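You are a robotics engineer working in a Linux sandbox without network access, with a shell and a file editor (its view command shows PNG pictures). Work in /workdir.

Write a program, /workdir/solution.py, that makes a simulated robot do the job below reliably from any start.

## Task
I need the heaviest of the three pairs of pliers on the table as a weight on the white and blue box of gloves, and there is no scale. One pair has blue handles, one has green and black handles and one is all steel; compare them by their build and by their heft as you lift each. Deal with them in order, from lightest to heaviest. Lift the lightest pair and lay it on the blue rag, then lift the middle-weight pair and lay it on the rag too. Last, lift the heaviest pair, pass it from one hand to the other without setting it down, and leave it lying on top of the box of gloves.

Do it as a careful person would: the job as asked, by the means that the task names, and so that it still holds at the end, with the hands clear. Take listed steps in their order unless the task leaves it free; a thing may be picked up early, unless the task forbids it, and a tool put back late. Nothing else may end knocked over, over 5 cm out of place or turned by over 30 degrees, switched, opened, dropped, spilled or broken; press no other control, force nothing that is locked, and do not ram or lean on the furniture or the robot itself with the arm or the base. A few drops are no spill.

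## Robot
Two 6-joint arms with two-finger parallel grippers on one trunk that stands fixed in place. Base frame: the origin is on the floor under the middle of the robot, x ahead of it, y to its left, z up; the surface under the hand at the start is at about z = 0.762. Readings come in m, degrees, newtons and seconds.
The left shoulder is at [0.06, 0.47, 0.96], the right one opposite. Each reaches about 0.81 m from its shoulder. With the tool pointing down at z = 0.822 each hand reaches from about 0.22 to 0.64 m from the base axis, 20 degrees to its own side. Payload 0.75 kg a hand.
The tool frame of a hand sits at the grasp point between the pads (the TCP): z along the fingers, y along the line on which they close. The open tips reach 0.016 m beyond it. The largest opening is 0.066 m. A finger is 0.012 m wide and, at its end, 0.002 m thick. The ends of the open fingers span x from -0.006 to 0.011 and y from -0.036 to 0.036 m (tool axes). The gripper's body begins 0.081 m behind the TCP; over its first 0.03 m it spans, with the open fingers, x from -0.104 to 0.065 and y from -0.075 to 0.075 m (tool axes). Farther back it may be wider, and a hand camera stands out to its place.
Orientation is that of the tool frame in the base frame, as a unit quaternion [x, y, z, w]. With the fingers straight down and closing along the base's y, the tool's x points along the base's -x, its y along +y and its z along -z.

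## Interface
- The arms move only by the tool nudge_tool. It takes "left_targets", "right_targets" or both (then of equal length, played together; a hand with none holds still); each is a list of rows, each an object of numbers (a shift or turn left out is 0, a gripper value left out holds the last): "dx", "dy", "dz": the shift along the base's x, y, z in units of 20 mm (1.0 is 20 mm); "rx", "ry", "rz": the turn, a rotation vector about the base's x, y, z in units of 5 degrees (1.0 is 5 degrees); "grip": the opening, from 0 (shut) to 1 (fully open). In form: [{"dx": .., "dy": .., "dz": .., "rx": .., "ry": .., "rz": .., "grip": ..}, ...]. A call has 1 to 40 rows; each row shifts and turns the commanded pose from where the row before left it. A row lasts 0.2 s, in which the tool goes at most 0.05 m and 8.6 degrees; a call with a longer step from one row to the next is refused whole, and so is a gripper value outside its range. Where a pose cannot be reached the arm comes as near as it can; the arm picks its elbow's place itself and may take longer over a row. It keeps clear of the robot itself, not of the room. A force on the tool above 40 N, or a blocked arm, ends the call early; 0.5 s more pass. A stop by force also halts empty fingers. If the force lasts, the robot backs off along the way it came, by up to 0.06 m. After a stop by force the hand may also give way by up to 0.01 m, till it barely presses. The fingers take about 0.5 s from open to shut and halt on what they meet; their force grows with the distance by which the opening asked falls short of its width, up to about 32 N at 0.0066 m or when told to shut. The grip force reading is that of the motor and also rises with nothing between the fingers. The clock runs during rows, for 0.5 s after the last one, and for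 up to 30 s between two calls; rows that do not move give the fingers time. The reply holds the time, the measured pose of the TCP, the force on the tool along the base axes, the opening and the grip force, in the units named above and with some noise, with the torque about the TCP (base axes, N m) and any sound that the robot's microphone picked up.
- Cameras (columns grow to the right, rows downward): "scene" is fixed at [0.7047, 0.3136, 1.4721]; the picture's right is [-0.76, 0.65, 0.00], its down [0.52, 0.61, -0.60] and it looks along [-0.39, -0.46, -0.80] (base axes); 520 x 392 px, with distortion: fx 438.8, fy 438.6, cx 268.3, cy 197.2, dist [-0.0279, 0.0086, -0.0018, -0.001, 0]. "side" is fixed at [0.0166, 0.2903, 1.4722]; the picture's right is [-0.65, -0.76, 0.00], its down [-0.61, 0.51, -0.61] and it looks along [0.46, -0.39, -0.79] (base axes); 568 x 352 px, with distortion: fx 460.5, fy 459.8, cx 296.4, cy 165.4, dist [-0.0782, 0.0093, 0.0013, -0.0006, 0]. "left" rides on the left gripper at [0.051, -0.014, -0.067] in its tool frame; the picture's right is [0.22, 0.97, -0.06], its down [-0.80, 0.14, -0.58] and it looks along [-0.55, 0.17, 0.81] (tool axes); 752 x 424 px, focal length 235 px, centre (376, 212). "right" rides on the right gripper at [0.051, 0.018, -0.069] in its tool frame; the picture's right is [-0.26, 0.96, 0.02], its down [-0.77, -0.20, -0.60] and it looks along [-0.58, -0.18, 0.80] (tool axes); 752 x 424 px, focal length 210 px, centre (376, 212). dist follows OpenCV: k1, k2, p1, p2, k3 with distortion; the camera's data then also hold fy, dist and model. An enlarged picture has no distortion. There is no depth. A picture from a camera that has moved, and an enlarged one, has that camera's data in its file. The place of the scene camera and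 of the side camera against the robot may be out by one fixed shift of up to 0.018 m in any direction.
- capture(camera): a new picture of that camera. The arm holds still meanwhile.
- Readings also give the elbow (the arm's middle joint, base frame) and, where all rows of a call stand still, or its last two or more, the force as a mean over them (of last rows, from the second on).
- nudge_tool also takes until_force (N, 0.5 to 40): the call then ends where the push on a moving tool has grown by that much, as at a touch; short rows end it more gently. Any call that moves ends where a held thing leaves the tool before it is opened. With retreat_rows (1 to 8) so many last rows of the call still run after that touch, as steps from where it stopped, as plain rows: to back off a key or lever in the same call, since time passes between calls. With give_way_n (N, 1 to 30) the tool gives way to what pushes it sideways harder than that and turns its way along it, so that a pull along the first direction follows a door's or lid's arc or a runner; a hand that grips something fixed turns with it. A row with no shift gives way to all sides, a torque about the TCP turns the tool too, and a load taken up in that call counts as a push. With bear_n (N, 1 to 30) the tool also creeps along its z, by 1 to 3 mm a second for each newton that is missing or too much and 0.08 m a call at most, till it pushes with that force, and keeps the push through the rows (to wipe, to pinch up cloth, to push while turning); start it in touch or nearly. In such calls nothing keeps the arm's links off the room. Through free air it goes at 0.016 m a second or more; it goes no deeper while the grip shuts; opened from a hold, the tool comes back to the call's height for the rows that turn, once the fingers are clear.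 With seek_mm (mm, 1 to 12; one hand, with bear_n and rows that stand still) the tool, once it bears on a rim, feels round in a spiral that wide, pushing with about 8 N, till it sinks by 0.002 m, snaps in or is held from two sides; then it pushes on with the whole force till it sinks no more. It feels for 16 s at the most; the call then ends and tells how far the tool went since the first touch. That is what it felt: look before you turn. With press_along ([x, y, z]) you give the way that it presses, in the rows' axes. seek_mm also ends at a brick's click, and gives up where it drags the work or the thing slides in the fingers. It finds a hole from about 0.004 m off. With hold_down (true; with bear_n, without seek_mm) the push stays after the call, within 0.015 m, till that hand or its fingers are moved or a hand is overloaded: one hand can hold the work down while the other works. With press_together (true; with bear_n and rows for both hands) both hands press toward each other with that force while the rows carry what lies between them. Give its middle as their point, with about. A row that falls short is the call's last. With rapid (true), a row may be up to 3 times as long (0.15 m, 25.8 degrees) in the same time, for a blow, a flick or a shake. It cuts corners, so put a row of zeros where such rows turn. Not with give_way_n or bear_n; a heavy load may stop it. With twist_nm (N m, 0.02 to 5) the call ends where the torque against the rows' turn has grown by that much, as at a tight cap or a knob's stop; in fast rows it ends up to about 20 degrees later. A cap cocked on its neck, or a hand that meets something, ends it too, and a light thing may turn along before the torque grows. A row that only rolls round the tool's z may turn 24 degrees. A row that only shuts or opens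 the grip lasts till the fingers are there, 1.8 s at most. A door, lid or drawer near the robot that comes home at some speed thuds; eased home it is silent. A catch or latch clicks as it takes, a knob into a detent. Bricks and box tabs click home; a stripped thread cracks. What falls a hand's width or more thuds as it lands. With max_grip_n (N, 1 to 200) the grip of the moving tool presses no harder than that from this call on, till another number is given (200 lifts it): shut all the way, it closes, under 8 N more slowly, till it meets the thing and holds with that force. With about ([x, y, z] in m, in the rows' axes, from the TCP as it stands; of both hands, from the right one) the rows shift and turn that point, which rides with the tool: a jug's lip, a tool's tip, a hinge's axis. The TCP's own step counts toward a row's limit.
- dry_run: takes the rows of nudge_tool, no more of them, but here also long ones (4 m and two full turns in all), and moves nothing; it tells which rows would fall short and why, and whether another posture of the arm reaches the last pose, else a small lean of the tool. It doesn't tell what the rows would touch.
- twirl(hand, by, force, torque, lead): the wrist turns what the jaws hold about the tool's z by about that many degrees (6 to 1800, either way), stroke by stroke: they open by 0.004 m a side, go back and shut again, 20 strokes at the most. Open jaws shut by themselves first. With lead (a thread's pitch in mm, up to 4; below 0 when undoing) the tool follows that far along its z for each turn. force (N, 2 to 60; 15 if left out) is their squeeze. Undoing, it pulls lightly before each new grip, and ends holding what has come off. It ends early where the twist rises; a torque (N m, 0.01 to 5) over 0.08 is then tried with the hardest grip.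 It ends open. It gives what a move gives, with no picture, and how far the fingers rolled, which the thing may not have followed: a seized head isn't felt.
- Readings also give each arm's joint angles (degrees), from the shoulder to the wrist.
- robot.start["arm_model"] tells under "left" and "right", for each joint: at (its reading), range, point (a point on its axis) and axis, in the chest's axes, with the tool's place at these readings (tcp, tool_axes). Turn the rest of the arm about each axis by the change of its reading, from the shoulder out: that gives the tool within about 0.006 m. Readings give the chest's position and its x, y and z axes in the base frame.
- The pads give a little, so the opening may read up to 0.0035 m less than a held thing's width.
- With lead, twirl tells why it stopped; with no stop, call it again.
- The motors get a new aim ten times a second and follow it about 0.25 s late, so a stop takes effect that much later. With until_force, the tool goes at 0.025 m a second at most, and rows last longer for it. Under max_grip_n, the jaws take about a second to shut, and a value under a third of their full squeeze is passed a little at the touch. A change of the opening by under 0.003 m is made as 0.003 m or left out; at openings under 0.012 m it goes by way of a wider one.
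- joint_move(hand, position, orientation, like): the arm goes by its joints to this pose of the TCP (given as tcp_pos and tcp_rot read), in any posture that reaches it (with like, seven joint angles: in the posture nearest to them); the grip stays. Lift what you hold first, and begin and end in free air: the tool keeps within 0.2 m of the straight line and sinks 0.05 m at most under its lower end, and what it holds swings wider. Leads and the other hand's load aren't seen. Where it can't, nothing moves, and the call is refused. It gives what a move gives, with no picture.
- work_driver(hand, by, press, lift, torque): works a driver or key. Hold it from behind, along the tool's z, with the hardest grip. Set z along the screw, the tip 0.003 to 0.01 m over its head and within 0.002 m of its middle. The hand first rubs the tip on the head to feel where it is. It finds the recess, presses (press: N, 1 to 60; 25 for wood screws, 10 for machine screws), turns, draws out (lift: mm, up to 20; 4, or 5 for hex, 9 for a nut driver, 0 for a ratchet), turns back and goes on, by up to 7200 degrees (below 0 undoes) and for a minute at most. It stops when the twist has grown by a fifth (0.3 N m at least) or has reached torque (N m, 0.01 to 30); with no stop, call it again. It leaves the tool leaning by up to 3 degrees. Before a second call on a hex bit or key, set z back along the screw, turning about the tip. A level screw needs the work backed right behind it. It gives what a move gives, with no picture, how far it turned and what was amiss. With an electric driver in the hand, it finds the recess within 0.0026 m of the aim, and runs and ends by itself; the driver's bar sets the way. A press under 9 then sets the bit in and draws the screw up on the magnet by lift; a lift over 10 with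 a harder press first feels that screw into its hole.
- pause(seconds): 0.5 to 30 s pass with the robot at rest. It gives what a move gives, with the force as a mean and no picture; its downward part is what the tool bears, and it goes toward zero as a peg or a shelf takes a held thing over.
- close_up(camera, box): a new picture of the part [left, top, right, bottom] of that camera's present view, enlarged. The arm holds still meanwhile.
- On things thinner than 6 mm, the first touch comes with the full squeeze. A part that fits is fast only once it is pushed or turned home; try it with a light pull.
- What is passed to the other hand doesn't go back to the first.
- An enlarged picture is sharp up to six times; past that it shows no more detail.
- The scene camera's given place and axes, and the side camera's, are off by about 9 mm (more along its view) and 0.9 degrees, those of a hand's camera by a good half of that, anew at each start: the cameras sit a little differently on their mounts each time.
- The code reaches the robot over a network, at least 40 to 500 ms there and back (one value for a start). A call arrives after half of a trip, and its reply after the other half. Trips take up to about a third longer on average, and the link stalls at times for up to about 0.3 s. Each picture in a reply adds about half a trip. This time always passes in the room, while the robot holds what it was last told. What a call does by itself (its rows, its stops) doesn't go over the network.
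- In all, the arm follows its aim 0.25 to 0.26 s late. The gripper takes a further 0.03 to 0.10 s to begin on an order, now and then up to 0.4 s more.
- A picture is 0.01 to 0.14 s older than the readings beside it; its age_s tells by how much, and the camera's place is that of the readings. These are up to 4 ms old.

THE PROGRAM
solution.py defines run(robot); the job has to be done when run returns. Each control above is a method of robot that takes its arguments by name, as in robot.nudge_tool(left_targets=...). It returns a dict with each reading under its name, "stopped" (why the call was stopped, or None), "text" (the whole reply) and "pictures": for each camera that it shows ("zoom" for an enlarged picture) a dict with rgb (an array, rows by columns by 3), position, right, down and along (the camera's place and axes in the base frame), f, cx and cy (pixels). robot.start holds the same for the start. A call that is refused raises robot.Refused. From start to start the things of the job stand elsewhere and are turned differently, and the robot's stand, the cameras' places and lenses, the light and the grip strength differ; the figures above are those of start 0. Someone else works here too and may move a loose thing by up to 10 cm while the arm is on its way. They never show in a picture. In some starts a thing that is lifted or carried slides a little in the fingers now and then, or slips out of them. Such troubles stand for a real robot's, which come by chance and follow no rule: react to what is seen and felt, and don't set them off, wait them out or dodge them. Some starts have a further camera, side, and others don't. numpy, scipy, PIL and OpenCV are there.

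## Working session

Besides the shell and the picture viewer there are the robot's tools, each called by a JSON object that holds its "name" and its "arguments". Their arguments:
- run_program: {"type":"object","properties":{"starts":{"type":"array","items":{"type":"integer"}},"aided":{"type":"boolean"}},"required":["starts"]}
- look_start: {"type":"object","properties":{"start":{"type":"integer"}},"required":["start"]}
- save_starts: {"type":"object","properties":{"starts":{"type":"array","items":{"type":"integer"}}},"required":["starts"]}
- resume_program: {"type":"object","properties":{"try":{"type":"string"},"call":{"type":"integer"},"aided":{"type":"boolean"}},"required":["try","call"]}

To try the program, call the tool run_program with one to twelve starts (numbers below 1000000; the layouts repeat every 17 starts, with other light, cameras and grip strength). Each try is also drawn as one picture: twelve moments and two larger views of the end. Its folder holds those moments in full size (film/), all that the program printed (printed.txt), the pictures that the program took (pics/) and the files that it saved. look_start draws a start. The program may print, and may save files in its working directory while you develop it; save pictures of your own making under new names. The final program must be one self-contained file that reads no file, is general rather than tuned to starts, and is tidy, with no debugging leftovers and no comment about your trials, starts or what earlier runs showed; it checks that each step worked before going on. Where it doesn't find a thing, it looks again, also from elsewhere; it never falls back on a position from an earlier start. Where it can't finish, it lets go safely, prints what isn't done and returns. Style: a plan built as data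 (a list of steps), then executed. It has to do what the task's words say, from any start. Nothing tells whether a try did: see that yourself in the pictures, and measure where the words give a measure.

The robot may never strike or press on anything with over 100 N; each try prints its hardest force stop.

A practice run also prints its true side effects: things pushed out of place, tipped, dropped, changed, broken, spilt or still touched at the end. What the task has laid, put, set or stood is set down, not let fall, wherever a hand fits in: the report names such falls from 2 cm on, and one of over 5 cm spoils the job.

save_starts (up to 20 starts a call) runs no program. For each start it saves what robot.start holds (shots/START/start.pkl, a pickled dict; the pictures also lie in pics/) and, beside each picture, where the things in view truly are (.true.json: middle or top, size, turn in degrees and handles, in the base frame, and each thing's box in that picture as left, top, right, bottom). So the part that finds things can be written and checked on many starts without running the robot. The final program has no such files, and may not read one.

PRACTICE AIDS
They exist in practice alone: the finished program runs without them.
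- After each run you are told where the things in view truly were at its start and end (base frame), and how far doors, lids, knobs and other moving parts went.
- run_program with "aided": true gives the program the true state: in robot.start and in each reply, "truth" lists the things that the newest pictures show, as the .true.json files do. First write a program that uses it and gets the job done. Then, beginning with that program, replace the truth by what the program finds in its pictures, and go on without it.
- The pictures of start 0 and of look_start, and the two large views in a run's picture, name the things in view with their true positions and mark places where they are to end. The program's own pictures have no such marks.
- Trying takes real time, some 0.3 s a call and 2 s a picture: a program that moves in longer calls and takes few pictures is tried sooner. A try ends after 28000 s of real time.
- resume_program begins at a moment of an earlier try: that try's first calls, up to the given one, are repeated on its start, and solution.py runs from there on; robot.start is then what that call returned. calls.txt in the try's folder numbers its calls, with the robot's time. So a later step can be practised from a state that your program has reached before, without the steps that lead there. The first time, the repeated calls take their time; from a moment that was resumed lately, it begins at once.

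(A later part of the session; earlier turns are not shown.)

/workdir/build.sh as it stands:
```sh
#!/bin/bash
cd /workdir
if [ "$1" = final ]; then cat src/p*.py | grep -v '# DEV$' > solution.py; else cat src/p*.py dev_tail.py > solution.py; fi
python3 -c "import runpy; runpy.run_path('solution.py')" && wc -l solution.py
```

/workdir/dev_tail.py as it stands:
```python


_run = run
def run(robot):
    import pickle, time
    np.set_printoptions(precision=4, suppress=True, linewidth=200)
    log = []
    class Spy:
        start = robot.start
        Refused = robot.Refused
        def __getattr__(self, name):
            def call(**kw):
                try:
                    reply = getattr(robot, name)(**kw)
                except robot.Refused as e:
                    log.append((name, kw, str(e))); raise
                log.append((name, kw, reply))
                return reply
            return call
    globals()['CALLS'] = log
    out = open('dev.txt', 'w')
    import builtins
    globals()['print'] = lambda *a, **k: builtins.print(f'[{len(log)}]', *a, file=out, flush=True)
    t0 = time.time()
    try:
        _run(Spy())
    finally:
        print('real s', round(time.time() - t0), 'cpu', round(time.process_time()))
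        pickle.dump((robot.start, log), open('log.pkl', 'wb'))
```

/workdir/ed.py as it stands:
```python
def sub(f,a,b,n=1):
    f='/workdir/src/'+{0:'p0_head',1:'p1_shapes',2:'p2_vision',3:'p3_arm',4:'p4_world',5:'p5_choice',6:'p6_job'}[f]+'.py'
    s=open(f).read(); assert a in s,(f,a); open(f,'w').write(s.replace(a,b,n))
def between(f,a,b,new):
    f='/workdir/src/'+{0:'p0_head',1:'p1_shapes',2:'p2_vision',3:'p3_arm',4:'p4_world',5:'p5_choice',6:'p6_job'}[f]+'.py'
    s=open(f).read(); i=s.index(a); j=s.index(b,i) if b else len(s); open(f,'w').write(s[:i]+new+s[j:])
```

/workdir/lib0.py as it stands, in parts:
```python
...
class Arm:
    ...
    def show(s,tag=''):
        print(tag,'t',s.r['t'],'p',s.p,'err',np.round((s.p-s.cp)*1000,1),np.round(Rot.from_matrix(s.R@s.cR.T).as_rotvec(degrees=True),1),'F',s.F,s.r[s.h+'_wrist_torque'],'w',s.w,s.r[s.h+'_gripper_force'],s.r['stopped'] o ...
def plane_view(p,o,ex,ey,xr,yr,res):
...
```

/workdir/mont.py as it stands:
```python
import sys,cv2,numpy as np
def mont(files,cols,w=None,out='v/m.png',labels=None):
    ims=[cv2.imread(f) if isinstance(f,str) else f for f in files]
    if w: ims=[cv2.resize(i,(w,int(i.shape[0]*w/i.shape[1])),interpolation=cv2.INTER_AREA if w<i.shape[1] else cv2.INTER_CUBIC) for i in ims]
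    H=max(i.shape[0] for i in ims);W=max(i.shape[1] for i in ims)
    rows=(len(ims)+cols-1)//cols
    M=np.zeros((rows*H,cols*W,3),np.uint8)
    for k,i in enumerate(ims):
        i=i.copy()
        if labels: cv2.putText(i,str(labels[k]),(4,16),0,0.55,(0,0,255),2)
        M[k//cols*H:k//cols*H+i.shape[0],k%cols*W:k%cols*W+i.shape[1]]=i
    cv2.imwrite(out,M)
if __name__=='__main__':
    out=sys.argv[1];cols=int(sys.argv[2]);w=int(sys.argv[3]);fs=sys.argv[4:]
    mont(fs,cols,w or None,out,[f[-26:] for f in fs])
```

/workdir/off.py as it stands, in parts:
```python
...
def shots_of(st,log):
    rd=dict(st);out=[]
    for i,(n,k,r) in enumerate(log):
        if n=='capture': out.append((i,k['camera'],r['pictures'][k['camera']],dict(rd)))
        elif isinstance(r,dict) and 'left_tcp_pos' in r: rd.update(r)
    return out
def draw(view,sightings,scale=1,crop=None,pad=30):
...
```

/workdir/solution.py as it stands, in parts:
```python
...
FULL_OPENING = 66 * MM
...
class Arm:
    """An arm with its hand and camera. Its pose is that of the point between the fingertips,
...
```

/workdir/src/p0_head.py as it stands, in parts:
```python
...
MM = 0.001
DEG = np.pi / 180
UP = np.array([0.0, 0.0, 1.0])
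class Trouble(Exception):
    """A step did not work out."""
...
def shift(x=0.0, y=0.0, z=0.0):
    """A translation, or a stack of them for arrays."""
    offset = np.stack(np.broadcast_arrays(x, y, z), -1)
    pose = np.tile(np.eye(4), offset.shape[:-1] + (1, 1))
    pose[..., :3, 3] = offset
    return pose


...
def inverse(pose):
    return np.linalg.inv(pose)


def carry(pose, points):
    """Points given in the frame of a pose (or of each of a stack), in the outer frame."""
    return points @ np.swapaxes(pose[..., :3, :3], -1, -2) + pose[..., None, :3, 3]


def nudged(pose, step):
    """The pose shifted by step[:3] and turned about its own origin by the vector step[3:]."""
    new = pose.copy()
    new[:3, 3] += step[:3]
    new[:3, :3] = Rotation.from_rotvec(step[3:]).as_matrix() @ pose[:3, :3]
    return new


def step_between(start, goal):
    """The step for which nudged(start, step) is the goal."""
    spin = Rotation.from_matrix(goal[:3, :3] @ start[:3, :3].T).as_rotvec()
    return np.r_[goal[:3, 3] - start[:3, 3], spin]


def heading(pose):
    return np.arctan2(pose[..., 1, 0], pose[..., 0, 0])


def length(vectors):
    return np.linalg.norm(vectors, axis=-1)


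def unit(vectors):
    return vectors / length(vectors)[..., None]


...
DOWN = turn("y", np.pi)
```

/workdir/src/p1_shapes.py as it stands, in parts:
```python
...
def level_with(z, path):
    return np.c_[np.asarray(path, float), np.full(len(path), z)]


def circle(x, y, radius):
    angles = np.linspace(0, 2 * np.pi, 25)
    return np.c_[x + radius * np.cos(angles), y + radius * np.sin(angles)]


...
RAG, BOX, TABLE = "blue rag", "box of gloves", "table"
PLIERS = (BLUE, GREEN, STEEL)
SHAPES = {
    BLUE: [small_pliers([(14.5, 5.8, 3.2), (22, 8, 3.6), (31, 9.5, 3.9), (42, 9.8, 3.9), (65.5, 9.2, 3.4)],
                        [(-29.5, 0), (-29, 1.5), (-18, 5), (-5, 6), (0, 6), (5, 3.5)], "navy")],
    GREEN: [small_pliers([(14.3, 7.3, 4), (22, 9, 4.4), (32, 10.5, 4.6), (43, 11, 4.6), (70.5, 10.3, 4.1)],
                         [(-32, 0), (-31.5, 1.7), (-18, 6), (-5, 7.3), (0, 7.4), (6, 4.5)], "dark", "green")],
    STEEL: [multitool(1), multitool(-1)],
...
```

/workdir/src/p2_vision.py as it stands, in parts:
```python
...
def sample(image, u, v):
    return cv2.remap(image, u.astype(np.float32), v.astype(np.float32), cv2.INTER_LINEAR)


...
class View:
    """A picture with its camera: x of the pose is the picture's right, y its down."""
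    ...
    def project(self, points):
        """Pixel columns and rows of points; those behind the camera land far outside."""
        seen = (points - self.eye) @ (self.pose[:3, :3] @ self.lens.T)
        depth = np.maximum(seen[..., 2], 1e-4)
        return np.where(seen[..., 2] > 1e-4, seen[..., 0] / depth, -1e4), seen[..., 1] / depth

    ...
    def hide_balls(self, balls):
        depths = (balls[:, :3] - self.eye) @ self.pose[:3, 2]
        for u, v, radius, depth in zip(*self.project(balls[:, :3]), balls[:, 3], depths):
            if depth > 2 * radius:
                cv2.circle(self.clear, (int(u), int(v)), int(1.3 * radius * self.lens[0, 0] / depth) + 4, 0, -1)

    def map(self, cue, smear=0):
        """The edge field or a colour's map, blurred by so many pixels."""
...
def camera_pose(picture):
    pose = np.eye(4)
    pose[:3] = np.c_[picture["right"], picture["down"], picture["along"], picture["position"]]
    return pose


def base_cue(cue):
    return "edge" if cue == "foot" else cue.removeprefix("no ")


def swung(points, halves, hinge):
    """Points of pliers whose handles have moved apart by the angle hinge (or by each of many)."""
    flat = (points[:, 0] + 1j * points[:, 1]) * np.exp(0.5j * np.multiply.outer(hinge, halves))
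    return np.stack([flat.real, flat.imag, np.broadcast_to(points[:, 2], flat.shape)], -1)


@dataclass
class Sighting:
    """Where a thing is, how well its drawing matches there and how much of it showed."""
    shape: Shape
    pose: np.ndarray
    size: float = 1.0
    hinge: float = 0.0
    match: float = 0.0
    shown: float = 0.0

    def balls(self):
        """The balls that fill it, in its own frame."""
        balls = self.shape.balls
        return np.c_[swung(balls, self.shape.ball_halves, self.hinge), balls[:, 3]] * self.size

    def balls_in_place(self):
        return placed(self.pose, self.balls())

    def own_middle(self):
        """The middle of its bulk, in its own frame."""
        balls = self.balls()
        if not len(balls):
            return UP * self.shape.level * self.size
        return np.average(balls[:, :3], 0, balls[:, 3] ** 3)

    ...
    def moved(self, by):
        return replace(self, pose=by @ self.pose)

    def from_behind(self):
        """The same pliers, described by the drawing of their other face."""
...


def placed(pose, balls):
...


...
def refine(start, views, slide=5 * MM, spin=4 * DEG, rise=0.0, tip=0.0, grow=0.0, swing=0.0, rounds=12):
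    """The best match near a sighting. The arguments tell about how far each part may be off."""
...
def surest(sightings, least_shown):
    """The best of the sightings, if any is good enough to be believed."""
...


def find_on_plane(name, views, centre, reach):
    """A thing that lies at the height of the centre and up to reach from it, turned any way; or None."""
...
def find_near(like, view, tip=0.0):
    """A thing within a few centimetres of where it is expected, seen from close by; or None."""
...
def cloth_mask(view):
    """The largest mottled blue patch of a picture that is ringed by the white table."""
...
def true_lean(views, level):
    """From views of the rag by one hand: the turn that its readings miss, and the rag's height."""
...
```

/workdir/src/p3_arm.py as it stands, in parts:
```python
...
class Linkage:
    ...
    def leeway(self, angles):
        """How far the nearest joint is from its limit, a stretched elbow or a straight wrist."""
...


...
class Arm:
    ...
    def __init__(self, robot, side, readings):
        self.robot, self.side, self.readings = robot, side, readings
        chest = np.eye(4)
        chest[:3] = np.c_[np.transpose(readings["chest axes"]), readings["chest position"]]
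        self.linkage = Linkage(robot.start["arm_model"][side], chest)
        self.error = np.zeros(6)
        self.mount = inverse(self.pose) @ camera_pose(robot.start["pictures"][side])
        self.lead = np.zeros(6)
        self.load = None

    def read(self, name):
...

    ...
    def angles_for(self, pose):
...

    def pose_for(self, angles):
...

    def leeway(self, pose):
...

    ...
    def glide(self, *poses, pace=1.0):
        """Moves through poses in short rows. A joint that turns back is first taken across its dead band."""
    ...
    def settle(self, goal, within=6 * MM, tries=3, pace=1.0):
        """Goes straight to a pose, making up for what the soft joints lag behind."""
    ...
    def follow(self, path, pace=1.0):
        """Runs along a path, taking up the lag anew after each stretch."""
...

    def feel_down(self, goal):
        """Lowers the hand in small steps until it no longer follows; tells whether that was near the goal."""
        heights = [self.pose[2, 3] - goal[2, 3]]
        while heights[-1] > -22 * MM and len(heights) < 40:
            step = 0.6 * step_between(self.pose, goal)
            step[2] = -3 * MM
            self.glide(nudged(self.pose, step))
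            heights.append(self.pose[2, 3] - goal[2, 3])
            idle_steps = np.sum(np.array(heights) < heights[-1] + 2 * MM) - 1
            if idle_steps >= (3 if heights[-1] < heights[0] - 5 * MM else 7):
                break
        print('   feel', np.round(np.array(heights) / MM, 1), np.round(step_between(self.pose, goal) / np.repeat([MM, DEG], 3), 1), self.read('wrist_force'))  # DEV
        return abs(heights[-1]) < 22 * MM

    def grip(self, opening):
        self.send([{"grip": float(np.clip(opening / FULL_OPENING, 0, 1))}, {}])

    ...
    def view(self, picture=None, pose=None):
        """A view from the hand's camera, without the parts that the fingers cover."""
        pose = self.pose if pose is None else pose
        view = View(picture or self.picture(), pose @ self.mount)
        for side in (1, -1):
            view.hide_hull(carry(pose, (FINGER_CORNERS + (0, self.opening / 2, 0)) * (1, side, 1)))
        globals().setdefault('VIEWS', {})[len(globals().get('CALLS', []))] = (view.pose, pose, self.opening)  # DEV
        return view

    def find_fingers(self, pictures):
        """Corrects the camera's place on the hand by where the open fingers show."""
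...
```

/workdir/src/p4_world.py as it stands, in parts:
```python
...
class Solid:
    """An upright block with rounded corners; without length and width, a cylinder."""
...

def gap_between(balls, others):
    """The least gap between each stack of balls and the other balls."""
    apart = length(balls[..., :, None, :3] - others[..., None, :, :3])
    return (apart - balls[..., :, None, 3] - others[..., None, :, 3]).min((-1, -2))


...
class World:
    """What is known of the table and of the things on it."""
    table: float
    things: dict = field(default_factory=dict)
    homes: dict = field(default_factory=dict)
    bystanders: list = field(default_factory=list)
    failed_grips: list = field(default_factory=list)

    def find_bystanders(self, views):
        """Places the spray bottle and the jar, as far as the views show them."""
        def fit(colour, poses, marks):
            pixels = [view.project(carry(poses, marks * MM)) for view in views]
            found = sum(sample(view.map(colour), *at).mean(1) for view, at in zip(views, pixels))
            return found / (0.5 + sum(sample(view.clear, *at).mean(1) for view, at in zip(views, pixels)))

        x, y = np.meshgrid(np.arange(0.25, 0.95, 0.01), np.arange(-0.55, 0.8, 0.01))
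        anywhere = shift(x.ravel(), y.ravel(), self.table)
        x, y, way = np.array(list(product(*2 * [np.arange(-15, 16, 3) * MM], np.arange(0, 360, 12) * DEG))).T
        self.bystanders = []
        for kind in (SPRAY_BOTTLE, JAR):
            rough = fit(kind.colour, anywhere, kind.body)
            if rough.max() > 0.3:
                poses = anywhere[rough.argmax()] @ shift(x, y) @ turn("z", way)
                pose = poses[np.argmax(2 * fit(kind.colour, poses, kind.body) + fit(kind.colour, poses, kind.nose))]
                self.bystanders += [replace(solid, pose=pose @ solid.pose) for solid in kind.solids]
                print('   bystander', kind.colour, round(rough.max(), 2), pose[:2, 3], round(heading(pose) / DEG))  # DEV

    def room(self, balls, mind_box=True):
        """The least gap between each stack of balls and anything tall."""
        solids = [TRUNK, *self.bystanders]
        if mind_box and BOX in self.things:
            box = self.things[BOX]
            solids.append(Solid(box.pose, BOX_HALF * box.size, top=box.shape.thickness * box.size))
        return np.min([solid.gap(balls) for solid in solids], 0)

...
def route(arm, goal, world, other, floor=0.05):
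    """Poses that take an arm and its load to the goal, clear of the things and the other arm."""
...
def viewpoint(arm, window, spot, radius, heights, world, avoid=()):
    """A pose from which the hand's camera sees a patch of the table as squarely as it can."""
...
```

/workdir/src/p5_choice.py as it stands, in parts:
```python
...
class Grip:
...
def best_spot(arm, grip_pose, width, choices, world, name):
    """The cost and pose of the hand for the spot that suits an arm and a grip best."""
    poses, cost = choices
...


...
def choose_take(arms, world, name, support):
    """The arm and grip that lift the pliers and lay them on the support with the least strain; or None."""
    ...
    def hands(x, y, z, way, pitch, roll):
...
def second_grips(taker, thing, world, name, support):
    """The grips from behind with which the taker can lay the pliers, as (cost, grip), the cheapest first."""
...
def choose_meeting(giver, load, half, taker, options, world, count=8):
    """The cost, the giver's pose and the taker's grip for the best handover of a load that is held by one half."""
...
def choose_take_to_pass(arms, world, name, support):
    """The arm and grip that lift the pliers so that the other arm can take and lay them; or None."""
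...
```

```bash
cd /workdir && python3 - <<'E'
from ed import *
between(4,'@dataclass\nclass Bystander','def gap_between','''@dataclass
class Bystander:
    """A tall thing to stay clear of: rings (height and radius in mm) that show in its colour, and its bulk."""
    colour: str
    rings: list
    solids: list


SPRAY_BOTTLE = Bystander(
    "orange", [(8, 24), (80, 26), (110, 21), (130, 14), (148, 12), (170, 15)],
    [Solid(shift(), radius=0.041, top=0.095), Solid(shift(), radius=0.031, top=0.12),
     Solid(shift(), radius=0.02, top=0.19), Solid(shift(), radius=0.046, bottom=0.156, top=0.226),
     Solid(shift(), radius=0.06, bottom=0.2, top=0.226)])
JAR = Bystander("yellow", [(100, 20), (100, 38), (89, 38)], [Solid(shift(), radius=0.041, top=0.103)])


''')
between(4,'    def find_bystanders','    def room(','''    def find_bystanders(self, views, centre):
        """Places the spray bottle and the jar, if they stand anywhere near the centre."""
        x, y = np.array(list(product(*2 * [np.arange(-0.45, 0.45, 0.006)]))).T
        feet = shift(centre[0] + x, centre[1] + y, self.table)[np.hypot(x, y) < 0.45]
        self.bystanders = []
        for kind in (SPRAY_BOTTLE, JAR):
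            marks = np.concatenate([level_with(z, circle(0, 0, radius)[:-1:3]) for z, radius in kind.rings])
            found, seen = 0, 0.5
            for view in views:
                pixels = view.project(carry(feet, marks * MM))
                found += sample(view.map(kind.colour), *pixels).mean(1)
                seen += sample(view.clear, *pixels).mean(1)
            score = found / seen
            if score.max() > 0.3:
                foot = feet[score > 0.95 * score.max()].mean(0)
                self.bystanders += [replace(solid, pose=foot) for solid in kind.solids]
                print('   bystander', kind.colour, round(score.max(), 2), foot[:2, 3])  # DEV

''')
sub(2,'''def base_cue(cue):''','''class FixedCamera:
    """A camera that overlooks the table; its given place is corrected by a thing that a hand has seen."""

    def __init__(self, robot, name):
        self.robot, self.name = robot, name
        self.correction = shift()
        self.first = View(robot.start["pictures"][name])

    def whole_view(self):
        picture = self.robot.capture(camera=self.name)["pictures"][self.name]
        return View(picture, self.correction @ camera_pose(picture))

    def view_of(self, centre, radius):
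        """An enlarged view of a patch of the table, or None if it lies outside the picture."""
        rim = carry(inverse(self.correction), level_with(centre[2], circle(*centre[:2], radius)))
        pixels = np.clip(np.transpose(self.first.project(rim)), 0, self.first.clear.shape[::-1]).astype(int)
        if np.ptp(pixels, axis=0).min() < 50:
            return None
        box = [*pixels.min(0).tolist(), *pixels.max(0).tolist()]
        picture = self.robot.close_up(camera=self.name, box=box)["pictures"]["zoom"]
        return View(picture, self.correction @ camera_pose(picture))

    def align(self, name, known):
        view = self.view_of(known.middle, 0.18)
        seen = view and find_on_plane(name, [view], known.pose[:3, 3], 0.08)
        if seen:
            eye = known.middle + (view.eye - seen.middle) * np.sqrt(known.size / seen.size)
            self.correction = shift(*(eye - view.eye)) @ self.correction
        print('   align', self.name, self.correction[:3, 3] / MM)  # DEV
        return bool(seen)


def base_cue(cue):''')
E
python3 - <<'E'
s=open('/workdir/off.py').read()
open('/workdir/off.py','w').write(s)
E
cat > src/p6_job.py <<'E'
# ---------------------------------------------------------------- the steps

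RING = [(0, 0), (0.17, 0), (-0.1, -0.17), (-0.1, 0.17), (0.12, -0.25), (0.12, 0.25)]


class Job:
    def __init__(self, robot):
        self.robot = robot
        readings = dict(robot.start)
        pictures = robot.start["pictures"]
        self.arms = [Arm(robot, side, readings) for side in ("left", "right")]
        self.cameras = [FixedCamera(robot, name) for name in pictures if name in ("scene", "side")]
        self.windows = {arm: arm.view(pictures[arm.side], shift()) for arm in self.arms}
        self.world = World(table=0.762)
        self.order = []
        self.taker = None

    def other(self, arm):
        return self.arms[1 - self.arms.index(arm)]

    @property
    def holder(self):
        return next((arm for arm in self.arms if arm.load), None)

    def go(self, arm, goal, floor=0.045):
        arm.follow(route(arm, goal, self.world, self.other(arm), floor), pace=0.7 if arm.load else 1.0)
        arm.settle(goal)

    def park(self, arm):
        rest = shift(0.3, 0.95 * arm.linkage.shoulder[1], self.world.table + 0.27) @ DOWN
        if length(step_between(arm.pose, rest)[:3]) > 0.03:
            self.go(arm, rest, floor=0.13)

    # ---- finding things

    def glimpse_rag(self, views):
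        spots = []
        for view in views:
            pixels = np.argwhere(cloth_mask(view))[::7, ::-1]
            rays = view.rays(pixels)
            if len(rays) > 20 and rays[:, 2].max() < -0.1:
                points = view.eye + rays * (self.world.table - view.eye[2]) / rays[:, 2:]
                middle, sides, _ = cv2.minAreaRect(points[:, :2].astype(np.float32))
                if 0.06 < min(sides) and 0.11 < max(sides) < 0.26 and 0.2 < middle[0] < 0.8:
                    spots.append((*middle, self.world.table))
        return min(np.array(spots), key=lambda spot: length(spots - spot).sum(), default=None)

    def calibrate(self, arm, spot):
        """Finds the errors of an arm's readings from three views of the rag, and returns these views."""
        world = self.world
        pose, _ = viewpoint(arm, self.windows[arm], spot, 0.14, (0.27,), world)
        inward = unit((arm.linkage.shoulder - pose[:3, 3]) * (1, 1, 0))
        shots = []
        for back, aside in ((0, 0), (0.045, 0.06), (0.045, -0.06)):
            self.go(arm, shift(*(back * inward + aside * np.cross(UP, inward))) @ pose, floor=0.2)
            shots.append((arm.picture(), arm.angles_for(arm.pose)))

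        def views():
            return [arm.view(picture, arm.pose_for(angles)) for picture, angles in shots]

        arm.find_fingers([picture for picture, _ in shots])
        arm.error[3:], level = true_lean(views(), spot[2])
        floor = np.r_[spot[:2], level - SHAPES[RAG][0].level]
        seen = find_on_plane(RAG, views(), floor, 0.15)
        known = world.things.setdefault(RAG, seen)
        world.table = known.pose[2, 3]
        arm.error[:3] = known.pose[:3, 3] - seen.pose[:3, 3]
        print('calibrated', arm.side, arm.error / np.repeat([MM, DEG], 3), world.table)  # DEV
        return views()

    def looks(self, spot):
        """Ever new views around a spot, with their centres: by the fixed cameras, then by the free hands."""
        been = []
        for offset in RING:
            centre = np.r_[spot[:2] + offset, self.world.table]
            for arm in [None] + sorted(self.arms, key=lambda arm: length(arm.linkage.shoulder - centre)):
                if arm is None:
                    yield from ((view, centre) for camera in self.cameras if (view := camera.view_of(centre, 0.2)))
                    continue
                pose, cost = viewpoint(arm, self.windows[arm], centre, 0.15, (0.2, 0.27), self.world, been)
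                if cost < 7:
                    self.park(self.other(arm))
                    self.go(arm, pose, floor=0.13)
                    been.append(pose[:3, 3])
                    yield arm.view(), centre

    def locate(self, *names):
        """Looks for those of the things whose places are not known, until all are found."""
        world = self.world
        while missing := [name for name in names if name not in world.things]:
            for view, centre in self.looks(world.last_seen[missing[0]]):
                for name in (name for name in missing if name not in world.things):
                    seen = find_on_plane(name, [view], centre, 0.25)
                    if seen:
                        world.note(name, seen)
                if missing[0] in world.things:
                    break
            else:
                raise Trouble(f"found no {missing[0]}")

    def survey(self):
        """Calibrates the arms and the cameras on the rag and finds all things."""
        world, pictures = self.world, self.robot.start["pictures"]
        spot = self.glimpse_rag([camera.first for camera in self.cameras]
                                + [arm.view(pictures[arm.side]) for arm in self.arms])
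        overviews = []
        for arm in self.arms:
            self.park(self.other(arm))
            overviews.append(self.calibrate(arm, spot))
        self.park(arm)
        self.cameras.sort(key=lambda camera: not camera.align(RAG, world.things[RAG]))
        overviews += [[camera.whole_view()] for camera in self.cameras]
        rag_foot = world.things[RAG].pose[:3, 3]
        world.last_seen = dict.fromkeys(SHAPES, rag_foot)
        box = surest([seen for views in overviews if (seen := find_on_plane(BOX, views, rag_foot, 0.5))], 0.7)
        if box:
            world.note(BOX, box)
        self.locate(BOX)
        centre = (rag_foot + world.things[BOX].pose[:3, 3]) / 2
        world.find_bystanders(sum(overviews, []), centre)
        world.last_seen.update(dict.fromkeys(PLIERS, centre))
        self.locate(*PLIERS)
        world.homes = {name: world.things[name].middle for name in PLIERS}

    def rank(self):
        """Orders the pliers by their build, from the least bulk to the most."""
        self.order = sorted(PLIERS, key=lambda name: (self.world.things[name].balls()[:, 3] ** 3).sum())
        print("From lightest to heaviest by build:", ", ".join(self.order))

    # ---- handling things

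    def close_in(self, arm, thing, aim, tip=0.0):
        """Brings a hand to just short of a pose in a thing's frame, by sight. Returns the thing as last seen."""
        self.go(arm, thing.pose @ aim @ shift(z=-HOVER))
        for _ in range(4):
            view = arm.view()
            if arm.load:
                view.hide_balls(placed(arm.pose, arm.load.balls_in_place()))
            seen = find_near(thing, view, tip)
            note_look(view, thing, seen, arm)  # DEV
            if not seen:
                return None
            thing = seen
            goal = thing.pose @ aim @ shift(z=-0.032)
            if length(step_between(arm.pose, goal)[:3]) < 0.012:
                break
            arm.settle(goal, within=4 * MM, pace=0.6)
        return thing

    def approach(self, arm, name, aim):
        """Closes in on a thing that lies on the table. Returns the aim in the base frame."""
        self.park(self.other(arm))
        seen = self.close_in(arm, self.world.things[name], aim)
        if not seen:
            del self.world.things[name]
            raise Trouble(f"the {name} no longer showed in the same place")
        self.world.note(name, seen)
        if arm.leeway(seen.pose @ aim) < -6 * DEG:
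            raise Trouble(f"the chosen spot at the {name} is out of reach")
        return seen.pose @ aim

    def back_off(self, arm, by=HOVER):
        arm.settle(arm.pose @ shift(z=-by), within=10 * MM, pace=0.5)

    def clasp(self, arm, thing, grip):
        """Shuts the fingers and checks that the pliers are between them."""
        arm.grip(0)
        print('   clasp', arm.opening, grip.width, arm.read('gripper_force'))  # DEV
        if not 0.65 * grip.width - 1 * MM < arm.opening < grip.width + 7 * MM:
            width = arm.opening
            arm.grip(grip.opening)
            self.world.failed_grips.append(grip.entry)
            raise Trouble(f"the fingers shut to {width / MM:.0f} mm instead of {grip.width / MM:.0f} mm")
        arm.load, arm.hold = replace(thing, pose=inverse(grip.pose), hinge=thing.hinge * abs(grip.half)), grip

    def pick(self, arm, name, grip):
        arm.grip(FULL_OPENING)
        goal = self.approach(arm, name, grip.entry)
        thing = self.world.things[name]
        arm.grip(grip.opening)
        if not arm.feel_down(goal, thing.thickness + 4 * MM):
            self.world.failed_grips.append(grip.entry)
            raise Trouble(f"the fingers did not meet the table beside the {name}")
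        self.clasp(arm, thing, grip)
        del self.world.things[name]
        arm.glide(shift(z=0.02) @ arm.pose @ shift(z=-0.01), pace=0.4)
        self.back_off(arm, 0.05)
        self.review_load(arm)

    def review_load(self, arm):
        """Sees how the pliers sit in the fingers now."""
        load = arm.load.moved(arm.pose)
        view = arm.view()
        seen = refine(load, [view], slide=4 * MM, rise=3 * MM, tip=6 * DEG, swing=4 * DEG, rounds=16)
        note_look(view, load, seen, arm)  # DEV

    def release(self, arm, name, goal):
        """Lowers the pliers until they rest, lets go and backs off."""
        if not arm.feel_down(goal, 12 * MM):
            raise Trouble(f"the {name} met no support where it was expected")
        self.world.note(name, arm.load.moved(arm.pose))
        arm.load = None
        arm.grip(arm.opening + 12 * MM)
        self.back_off(arm)

    def lift(self, rank, support):
        name = self.order[rank]
        self.locate(name, support)
        arm, grip = choose_take(self.arms, self.world, name, support)
        self.pick(arm, name, grip)

    def lift_to_pass(self, rank, support):
        name = self.order[rank]
        self.locate(name, support)
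        arm, grip = choose_take_to_pass(self.arms, self.world, name, support)
        self.pick(arm, name, grip)

    def hand_over(self, rank, support):
        name, world, giver = self.order[rank], self.world, self.holder
        taker = self.other(giver)
        options = second_grips(taker, giver.load, world, name, support)
        _, pose, grip = choose_meeting(giver, giver.load, giver.hold.half, taker, options, world)
        print('meeting', _, pose, grip.pose, sep='\n')  # DEV
        self.go(giver, pose)
        self.review_load(giver)
        taker.grip(FULL_OPENING)
        seen = self.close_in(taker, giver.load.from_behind().moved(giver.pose), grip.pose, tip=4 * DEG)
        if not seen:
            raise Trouble(f"the {taker.side} hand did not see the {name} in the other")
        taker.grip(grip.opening)
        taker.settle(seen.pose @ grip.pose @ shift(z=-0.022), within=3 * MM, tries=6, pace=0.3)
        taker.settle(seen.pose @ grip.pose, within=2 * MM, tries=10, pace=0.3)
        self.clasp(taker, seen, grip)
        giver.load = None
        giver.grip(giver.opening + 20 * MM)
        self.back_off(giver)
        self.review_load(taker)

    def lay(self, rank, support):
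        name, world, arm = self.order[rank], self.world, self.holder
        self.locate(support)
        _, pose = best_spot(arm, inverse(arm.load.pose), arm.opening, spots(arm.load, world, name, support), world, name)
        goal = self.approach(arm, support, inverse(world.things[support].pose) @ pose)
        self.review_load(arm)
        self.release(arm, name, goal)
        arm.grip(FULL_OPENING)
        view = arm.view()
        seen = find_near(world.things[name], view)
        note_look(view, world.things[name], seen, arm)  # DEV

    def finish(self):
        for arm in self.arms:
            self.park(arm)


LIGHTEST, MIDDLE, HEAVIEST = range(3)
PLAN = [
    ("find the things", Job.survey),
    ("compare the pliers by their build", Job.rank),
    ("lift the lightest pliers", Job.lift, LIGHTEST, RAG),
    ("lay the lightest pliers on the rag", Job.lay, LIGHTEST, RAG),
    ("lift the middle-weight pliers", Job.lift, MIDDLE, RAG),
    ("lay the middle-weight pliers on the rag", Job.lay, MIDDLE, RAG),
    ("lift the heaviest pliers", Job.lift_to_pass, HEAVIEST, BOX),
    ("pass the heaviest pliers to the other hand", Job.hand_over, HEAVIEST, BOX),
    ("lay the heaviest pliers on the box of gloves", Job.lay, HEAVIEST, BOX),
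    ("take the hands clear and check the result", Job.finish),
]


def run(robot):
    job = Job(robot)
    for text, action, *arguments in PLAN:
        print('==', text)  # DEV
        action(job, *arguments)
E
python3 - <<'E'
from ed import *
sub(4,'''    homes: dict''','''    last_seen: dict = field(default_factory=dict)
    homes: dict''')
sub(4,'''    def find_bystanders''','''    def note(self, name, sighting):
        self.things[name], self.last_seen[name] = sighting, sighting.middle
        print('   note', name, sighting.pose[:3, 3], round(heading(sighting.pose) / DEG), 'size %.3f hinge %.0f m %.2f sh %.2f' % (sighting.size, sighting.hinge / DEG, sighting.match, sighting.shown))  # DEV

    def find_bystanders''')
between(3,'    def feel_down','    def grip(self','''    def feel_down(self, goal, clearance):
        """Lowers the hand in small steps until it no longer follows; tells whether that was near the goal."""
        way = np.cross(goal[:3, 1], np.cross(UP, goal[:3, 1]))
        way /= way[2]
        self.settle(shift(*way * clearance) @ goal, within=2.5 * MM, tries=5, pace=0.4)
        heights = [self.pose[2, 3] - goal[2, 3]]
        while heights[-1] > -20 * MM and len(heights) < 40:
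            step = 0.6 * step_between(self.pose, shift(*way * max(0, heights[-1])) @ goal)
            self.glide(shift(*way * -3 * MM) @ nudged(self.pose, step))
            heights.append(self.pose[2, 3] - goal[2, 3])
            idle_steps = np.sum(np.array(heights) < heights[-1] + 2 * MM) - 1
            if idle_steps >= (3 if heights[-1] < heights[0] - 5 * MM else 6):
                break
        print('   feel', np.round(np.array(heights) / MM, 1), np.round(step_between(self.pose, goal) / np.repeat([MM, DEG], 3), 1), self.read('wrist_force'))  # DEV
        return abs(heights[-1]) < 20 * MM

''')
sub(3,'        self.load = None\n','        self.load = self.hold = None\n')
s=open('/workdir/dev_tail.py').read()
if 'note_look' not in s:
    s=s.replace('_run = run\n','''LOOKS = []
def note_look(view, like, seen, arm):
    def pack(s):
        return s and (next((n, v.index(s.shape)) for n, v in SHAPES.items() if s.shape in v), s.pose, s.size, s.hinge, s.match, s.shown)
    LOOKS.append((len(CALLS) - 1, view.pose, np.packbits(view.clear > 0), pack(like), pack(seen), arm.pose))
    print('   look', pack(like)[0], seen and (np.round(np.r_[carry(inverse(like.pose), seen.middle[None])[0] - like.own_middle(), step_between(shift(), inverse(like.pose) @ seen.pose)[3:]] / np.repeat([MM, DEG], 3), 1), 'hinge %.0f m %.2f sh %.2f' % (seen.hinge / DEG, seen.match, seen.shown)))

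_run = run
''').replace("        pickle.dump((robot.start, log)","        pickle.dump(LOOKS, open('looks.pkl', 'wb'))\n        pickle.dump((robot.start, log)")
    open('/workdir/dev_tail.py','w').write(s)
sub(3,"        globals().setdefault('VIEWS', {})[len(globals().get('CALLS', []))] = (view.pose, pose, self.opening)  # DEV\n","")
E
python3 t7.py | sed -n '1p;8p;14,15p'; ./build.sh
```

```text
0 l x29 L(-12, 0, 0) o24 tot0.1 lay0.0 | l x29 L(-37, 0, 0) o24 tot2.7 lay0.2 | (-30, 0, 1) [('   pass left 1 0.4 [0.03]', '1.62')] 5 0.8 5.9
7 l x31 L(-12, 0, 0) o24 tot0.0 lay0.0 | l x29 L(-12, 0, 0) o24 tot0.1 lay0.0 | (0, 18, 1) [('   pass left 1 4.51 [0.03]', '5.98')] 6 0.8 6.0
13 l x29 L(-12, 0, 0) o24 tot0.0 lay0.0 | l x31 L(-12, 0, 0) o24 tot0.1 lay0.1 | (-22, 0, -1) [('   pass left -1 0.31 [0.51]', '2.95')] 6 0.8 2.6
14 l x31 L(-22, 0, 0) o24 tot0.2 lay0.0 | l x30 L(0, 0, 0) o24 tot0.3 lay0.0 | (-12, -10, -1) [('   pass left -1 0.96 [0.03]', '2.33')] 5 0.8 8.0
1559 solution.py
```

{"name": "run_program", "arguments": {"starts": [17], "aided": true}}

```text
start 17: the program crashed; ended at 307 s after 161 calls; force stops 0; side effects: multitool jaw is still touched; picture: runs/009_start17/film.png
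truly, at the start (base frame, m): small blue pliers middle [0.441, 0.041, 0.766], turned 69.0 degrees; blue rag middle [0.41, 0.184, 0.766], its own corners [[0.322, 0.258, 0.765], [0.337, 0.101, 0.766], [0.493, 0.113, 0.769], [0.479, 0.269, 0.766]], 100% lying open; green handled pliers middle [0.37, -0.062, 0.767], turned 84.0 degrees; multitool pliers middle [0.563, 0.122, 0.77], turned 77.0 degrees; box of nitrile gloves middle [0.478, -0.164, 0.795], turned -97.0 degrees; green handled pliers handle middle [0.36, -0.052, 0.767], turned to 0.0 degrees (shut 0.0, open 32.0); small blue pliers handle middle [0.435, 0.053, 0.766], turned to 0.0 degrees (shut 0.0, open 32.0); cleaner spray trigger middle [0.702, 0.24, 0.943], turned to -0.0 degrees (shut 0.0, open 20.0); multitool handle middle [0.616, 0.133, 0.771], turned to 0.0 degrees (shut 42.0, open 0.0); folded used tissue middle [0.404, -0.355, 0.767], its own corners [[0.398, -0.322, 0.765], [0.396, -0.322, 0.765], [0.395, -0.323, 0.766], [0.398, -0.323, 0.766]], 29% lying open; cleaner spray middle [0.689, 0.212, 0.875], turned -114.0 degrees; sandpaper sheet middle [0.57, -0.305, 0.763], its own corners [[0.569, -0.248, 0.763], [0.513, -0.309, 0.763], [0.57, -0.362, 0.763], [0.626, -0.301, 0.763]], 100% lying open; open reel housing middle [0.457, -0.412, 0.773], turned -117.0 degrees; black reel crank middle [0.663, -0.205, 0.774], turned to 0.0 degrees (shut 0.0, open 360.0); oil bottle cap middle [0.764, 0.178, 0.86], turned -83.0 degrees
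truly, at the end (base frame, m): small blue pliers middle [0.439, 0.188, 0.771], turned -88.0 degrees; blue rag middle [0.41, 0.185, 0.765], its own corners [[0.323, 0.259, 0.765], [0.336, 0.105, 0.766], [0.493, 0.113, 0.768], [0.479, 0.269, 0.766]], 100% lying open; green handled pliers middle [0.381, 0.189, 0.771], turned 90.0 degrees; multitool pliers middle [0.499, -0.138, 0.846], turned 101.0 degrees; box of nitrile gloves middle [0.478, -0.164, 0.795], turned -97.0 degrees; multitool handle middle [0.448, -0.128, 0.859], turned to -0.0 degrees (shut 42.0, open 0.0); sandpaper sheet middle [0.57, -0.305, 0.763], its own corners [[0.569, -0.248, 0.763], [0.513, -0.309, 0.763], [0.57, -0.362, 0.763], [0.626, -0.301, 0.763]], 100% lying open; black reel crank middle [0.663, -0.205, 0.774], turned to 0.0 degrees (shut 0.0, open 360.0); folded used tissue middle [0.404, -0.355, 0.767], its own corners [[0.398, -0.322, 0.765], [0.396, -0.322, 0.765], [0.395, -0.323, 0.766], [0.398, -0.323, 0.766]], 29% lying open; black reel middle [0.712, -0.234, 0.811], turned 25.0 degrees; open reel housing middle [0.457, -0.412, 0.773], turned -117.0 degrees; small blue pliers handle middle [0.449, 0.179, 0.771], turned to 0.0 degrees (shut 0.0, open 32.0); gold spooled reel crank middle [0.687, -0.311, 0.774], turned to 0.0 degrees (shut 0.0, open 360.0); black reel rotor middle [0.744, -0.22, 0.784], turned to 0.0 degrees (shut 0.0, open 360.0); rubber bit holder middle [0.598, -0.407, 0.767], turned -94.0 degrees; black reel spool middle [0.764, -0.21, 0.784], turned to -0.0 degrees (shut 0.0, open 360.0)
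truly, parts that move: green handled pliers handle turns from 0 (shut) to 32 (open) degrees: 0 at the start, 0 to 0 on the way, 0 at the end; small blue pliers handle turns from 0 (shut) to 32 (open) degrees: 0 at the start, 0 to 0 on the way, 0 at the end; cleaner spray trigger turns from 0 (shut) to 20 (open) degrees: -0 at the start, -0 to -0 on the way, -0 at the end; multitool handle turns from 42 (shut) to 0 (open) degrees: 0 at the start, 0 to 42 on the way, -0 at the end; black reel crank turns from 0 (shut) to 360 (open) degrees: 0 at the start, 0 to 0 on the way, 0 at the end; black reel rotor turns from 0 (shut) to 360 (open) degrees: 0 at the start, 0 to 0 on the way, 0 at the end; gold spooled reel crank turns from 0 (shut) to 360 (open) degrees: 0 at the start, 0 to 0 on the way, 0 at the end; black reel spool turns from 0 (shut) to 360 (open) degrees: -0 at the start, -0 to -0 on the way, -0 at the end
Traceback (most recent call last):
  File "solution.py", line 1555, in run
    _run(Spy())
    ~~~~^^^^^^^
  File "solution.py", line 1522, in run
    action(job, *arguments)
    ~~~~~~^^^^^^^^^^^^^^^^^
  File "solution.py", line 1490, in lay
    goal = self.approach(arm, support, inverse(world.things[support].pose) @ pose)
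  File "solution.py", line 1403, in approach
    raise Trouble(f"the {name} no longer showed in the same place")
<run_path>.Trouble: the box of gloves no longer showed in the same place
```

```bash
cd /workdir && grep -v 'cands\|settle' runs/009_start17/dev.txt; cat > lk.py <<'E'
exec(open('/workdir/off.py').read())
def looks_of(d):
    st,log=pickle.load(open(d+'/log.pkl','rb'));out=[]
    for i,pose,clear,like,seen,hand in pickle.load(open(d+'/looks.pkl','rb')):
        while log[i][0] not in('capture','close_up'): i-=1
        p=list(log[i][2]['pictures'].values())[0];v=View(p,pose)
        v.clear=np.unpackbits(clear)[:v.clear.size].reshape(v.clear.shape).astype('f4')
        un=lambda s:s and Sighting(SHAPES[s[0][0]][s[0][1]],*s[1:])
        out.append((i,v,un(like),un(seen),hand,like[0][0]))
    return st,log,out
if __name__=='__main__':
    st,log,L=looks_of(sys.argv[1]);ims=[];labs=[]
    sel=eval(sys.argv[2]) if len(sys.argv)>2 else None
    for i,v,like,seen,hand,n in L:
        if sel and i not in sel: continue
        im=draw(v,[seen or like],1);im[cv2.morphologyEx(v.clear,cv2.MORPH_GRADIENT,np.ones((2,2)))>0]=(0,255,255)
        s=seen or like;u,w=v.project(carry(s.pose,swung(s.shape.points,s.shape.halves,s.hinge)*s.size)[s.shape.cues=='edge'])
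        for a,b in zip(u,w):
            if abs(a)<1e4 and abs(b)<1e4: cv2.circle(im,(int(a),int(b)),1,(0,0,255) if seen else (255,0,255),-1)
        ims.append(im);labs.append(f'{i} '+('%.2f %.2f'%(seen.match,seen.shown) if seen else 'none'))
    mont(ims,3 if len(ims)>4 else 2,600 if len(ims)>4 else None,'v/m.png',labs)
E
python3 lk.py runs/009_start17
```

```text
[0] == find the things
[9] calibrated left [ 0.      0.      0.     -3.0839  1.1223  1.3102] 0.7720230822451808
[21] calibrated right [ 2.7627 15.6897 -0.5932  2.5916  1.0544 -0.1706] 0.7720230822451808
[25]    align scene [ 8.8414 12.9835 -8.1929]
[26]    align side [ -1.0404  -3.0014 -10.7358]
[28]    note box of gloves [ 0.4776 -0.146   0.772 ] -97 size 0.973 hinge 0 m 1.18 sh 1.00
[28]    bystander orange 0.65 [0.6816 0.2159]
[28]    bystander yellow 0.64 [0.7851 0.0224]
[29]    note blue-handled pliers [0.4319 0.0361 0.772 ] 67 size 0.972 hinge 0 m 0.99 sh 1.00
[29]    note green-and-black pliers [ 0.3672 -0.0686  0.772 ] 84 size 0.971 hinge 0 m 1.03 sh 1.00
[29]    note all-steel pliers [0.5795 0.1101 0.772 ] 86 size 0.956 hinge 0 m 1.08 sh 0.80
[29] == compare the pliers by their build
[29] From lightest to heaviest by build: blue-handled pliers, green-and-black pliers, all-steel pliers
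[29] == lift the lightest pliers
[29]    take blue-handled pliers 0.05456508214920637 ('left', np.float64(0.013061224489795917), np.float64(0.04966362542320532))
[35]    look ('blue-handled pliers', 0) (array([-12.3,  -2.1,  -4.1,   0. ,   0. ,   1.4]), 'hinge 0 m 1.15 sh 0.96')
[37]    look ('blue-handled pliers', 0) (array([-0.2, -0.2, -2.1,  0. ,  0. , -0.4]), 'hinge 0 m 1.15 sh 1.00')
[37]    note blue-handled pliers [0.4294 0.0236 0.7658] 68 size 0.972 hinge 0 m 1.15 sh 1.00
[47]    feel [11.1  8.   6.3  1.7 -1.7 -4.3 -5.1 -5.1 -5.1] [-0.8 -0.5  5.1 -0.1  0.1 -0.2] [11.9 -9.6  4.1]
[48]    clasp 0.0264 0.025663625423205317 21.7
[51]    look ('blue-handled pliers', 0) (array([-0.3,  0.1,  3.7,  0.8, -0.9, -0.3]), 'hinge 0 m 1.06 sh 0.77')
[51] == lay the lightest pliers on the rag
[54]    look ('blue rag', 0) (array([ 2.7, -2. , -0.2,  0. ,  0. ,  1.7]), 'hinge 0 m 1.16 sh 0.40')
[57]    look ('blue rag', 0) (array([ 0.2, -9.5, -0.7,  0. ,  0. ,  0.2]), 'hinge 0 m 1.19 sh 0.36')
[57]    note blue rag [0.4158 0.1826 0.7711] 7 size 0.983 hinge 0 m 1.19 sh 0.36
[58]    look ('blue-handled pliers', 0) (array([-0.1,  0.1,  3.3, -2.4, -0.5, -0.6]), 'hinge 0 m 0.98 sh 0.77')
[67]    feel [12.3  9.1  5.5  3.8  0.4 -3.6 -4.8 -4.7 -4.5] [ 0.2  0.1  4.5 -0.1  0.1  0.1] [ 2.5 -0.5  3.2]
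[67]    note blue-handled pliers [0.445  0.2079 0.7716] -89 size 0.972 hinge 0 m 1.15 sh 1.00
[71]    look ('blue-handled pliers', 0) (array([-1.1,  1.4,  1. ,  0. ,  0. ,  1.1]), 'hinge 1 m 0.99 sh 1.00')
[71] == lift the middle-weight pliers
[71]    take green-and-black pliers 2.6998431368573117 ('left', np.float64(1.1865306122448982), np.float64(0.05377153807305218))
[76]    look ('green-and-black pliers', 0) (array([-15.3,   9.9,  -3.1,   0. ,   0. ,  -1.9]), 'hinge 0 m 1.08 sh 1.00')
[79]    look ('green-and-black pliers', 0) (array([-1.6, -0.6, -0.4,  0. ,  0. ,  1.2]), 'hinge 0 m 1.04 sh 1.00')
[79]    note green-and-black pliers [ 0.3557 -0.0844  0.7686] 83 size 0.971 hinge 0 m 1.04 sh 1.00
[90]    feel [12.4 10.2  7.3  4.1 -0.9 -1.5 -4.3 -5.4 -4.9 -4.9] [ 0.4  0.1  4.9  0.   0.  -0.1] [-8.1  9.   3.5]
[91]    clasp 0.0312 0.029771538073052183 22.0
[94]    look ('green-and-black pliers', 0) (array([-1.6,  0. ,  3.5, -2.5, -1.9, -0.1]), 'hinge 0 m 1.07 sh 0.83')
[94] == lay the middle-weight pliers on the rag
[97]    look ('blue rag', 0) (array([-17.2,  -0.7,  -2.3,   0. ,   0. ,  -2.7]), 'hinge 0 m 1.09 sh 0.51')
[100]    look ('blue rag', 0) (array([-0.5,  0.9, -2.8,  0. ,  0. , -1.3]), 'hinge 0 m 1.07 sh 0.39')
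[100]    note blue rag [0.3984 0.1806 0.7661] 3 size 0.983 hinge 0 m 1.07 sh 0.39
[101]    look ('green-and-black pliers', 0) (array([-1.7, -0. ,  3.8, -2.6, -2.2, -0.1]), 'hinge 0 m 1.01 sh 0.83')
[109]    feel [13.1  9.4  7.4  3.9 -0.6 -1.7 -2.2 -2.5] [-2.1  1.1  2.5  0.3  0.4 -0.5] [-1.5  2.3  7.2]
[109]    note green-and-black pliers [0.369  0.1616 0.7686] 88 size 0.971 hinge 0 m 1.04 sh 1.00
[113]    look ('green-and-black pliers', 0) (array([ -9.4,   5.4, -10.6,  -0. ,  -0. ,   0.2]), 'hinge 5 m 0.94 sh 1.00')
[113] == lift the heaviest pliers
[113]    pass left 1 0.17 [0.01]
[113] 1.69
[113]    pass left 1 0.35 [0.01]
[113] 1.84
[113]    pass left 1 0.41 [0.01]
[113] 1.63
[113]    pass left -1 2.2 [0.05]
[113] 3.74
[113]    pass left -1 2.27 [0.05]
[113] 3.77
[113]    pass left -1 2.52 [0.05]
[113] 4.0
[117]    look ('all-steel pliers', 0) (array([-19.8,   2. , -11.3,   0. ,   0. ,  -3.8]), 'hinge 0 m 1.15 sh 0.94')
[119]    look ('all-steel pliers', 0) (array([-0.2, -0.1, -8.3,  0. ,  0. ,  1.9]), 'hinge -4 m 0.77 sh 0.97')
[119]    note all-steel pliers [0.5752 0.0895 0.7524] 84 size 0.956 hinge -4 m 0.77 sh 0.97
[127]    feel [18.8 15.3 13.3  9.2  7.5  7.4  7.6] [-1.9  0.9 -7.6  0.3  0.3 -0.1] [-14.5   8.8  11.4]
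[128]    clasp 0.0139 0.013390457421386738 21.8
[131]    look ('all-steel pliers', 0) (array([ 3.9,  4.2,  0.9,  1.5, -0.2,  4.1]), 'hinge -5 m 1.11 sh 0.79')
[131] == pass the heaviest pliers to the other hand
[131] meeting 1.2649204957615783 [[-0.1686  0.9809  0.097   0.4811]
 [-0.1357  0.0743 -0.988   0.0657]
 [-0.9763 -0.1797  0.1206  0.9625]
 [ 0.      0.      0.      1.    ]] [[-0.8201 -0.5449 -0.1743  0.0353]
 [-0.533   0.8385 -0.1133  0.0305]
 [ 0.2079  0.     -0.9781  0.0011]
 [ 0.      0.      0.      1.    ]]
[136]    look ('all-steel pliers', 0) (array([2.5, 2.6, 2.3, 0.5, 0.7, 1.4]), 'hinge -1 m 1.19 sh 0.74')
[142]    look ('all-steel pliers', 1) (array([  6.6, -20.3, -13.9,  -2.5,   4.5,  -1. ]), 'hinge -2 m 0.89 sh 0.91')
[144]    look ('all-steel pliers', 1) (array([-0.5, -1.9, -2.3,  2.2, -2.4,  0.3]), 'hinge 0 m 0.69 sh 0.90')
[148]    clasp 0.0168 0.01625984115454104 21.7
[151]    look ('all-steel pliers', 1) (array([-1.4, -0.3, -1.6,  4.5, -3.2, -0.7]), 'hinge 0 m 0.61 sh 0.79')
[151] == lay the heaviest pliers on the box of gloves
[158]    look ('box of gloves', 0) (array([-27.6,   3.5, -12.7,   0. ,   0. ,   0.8]), 'hinge 0 m 0.98 sh 0.34')
[161]    look ('box of gloves', 0) None
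[161] real s 369 cpu 26
```

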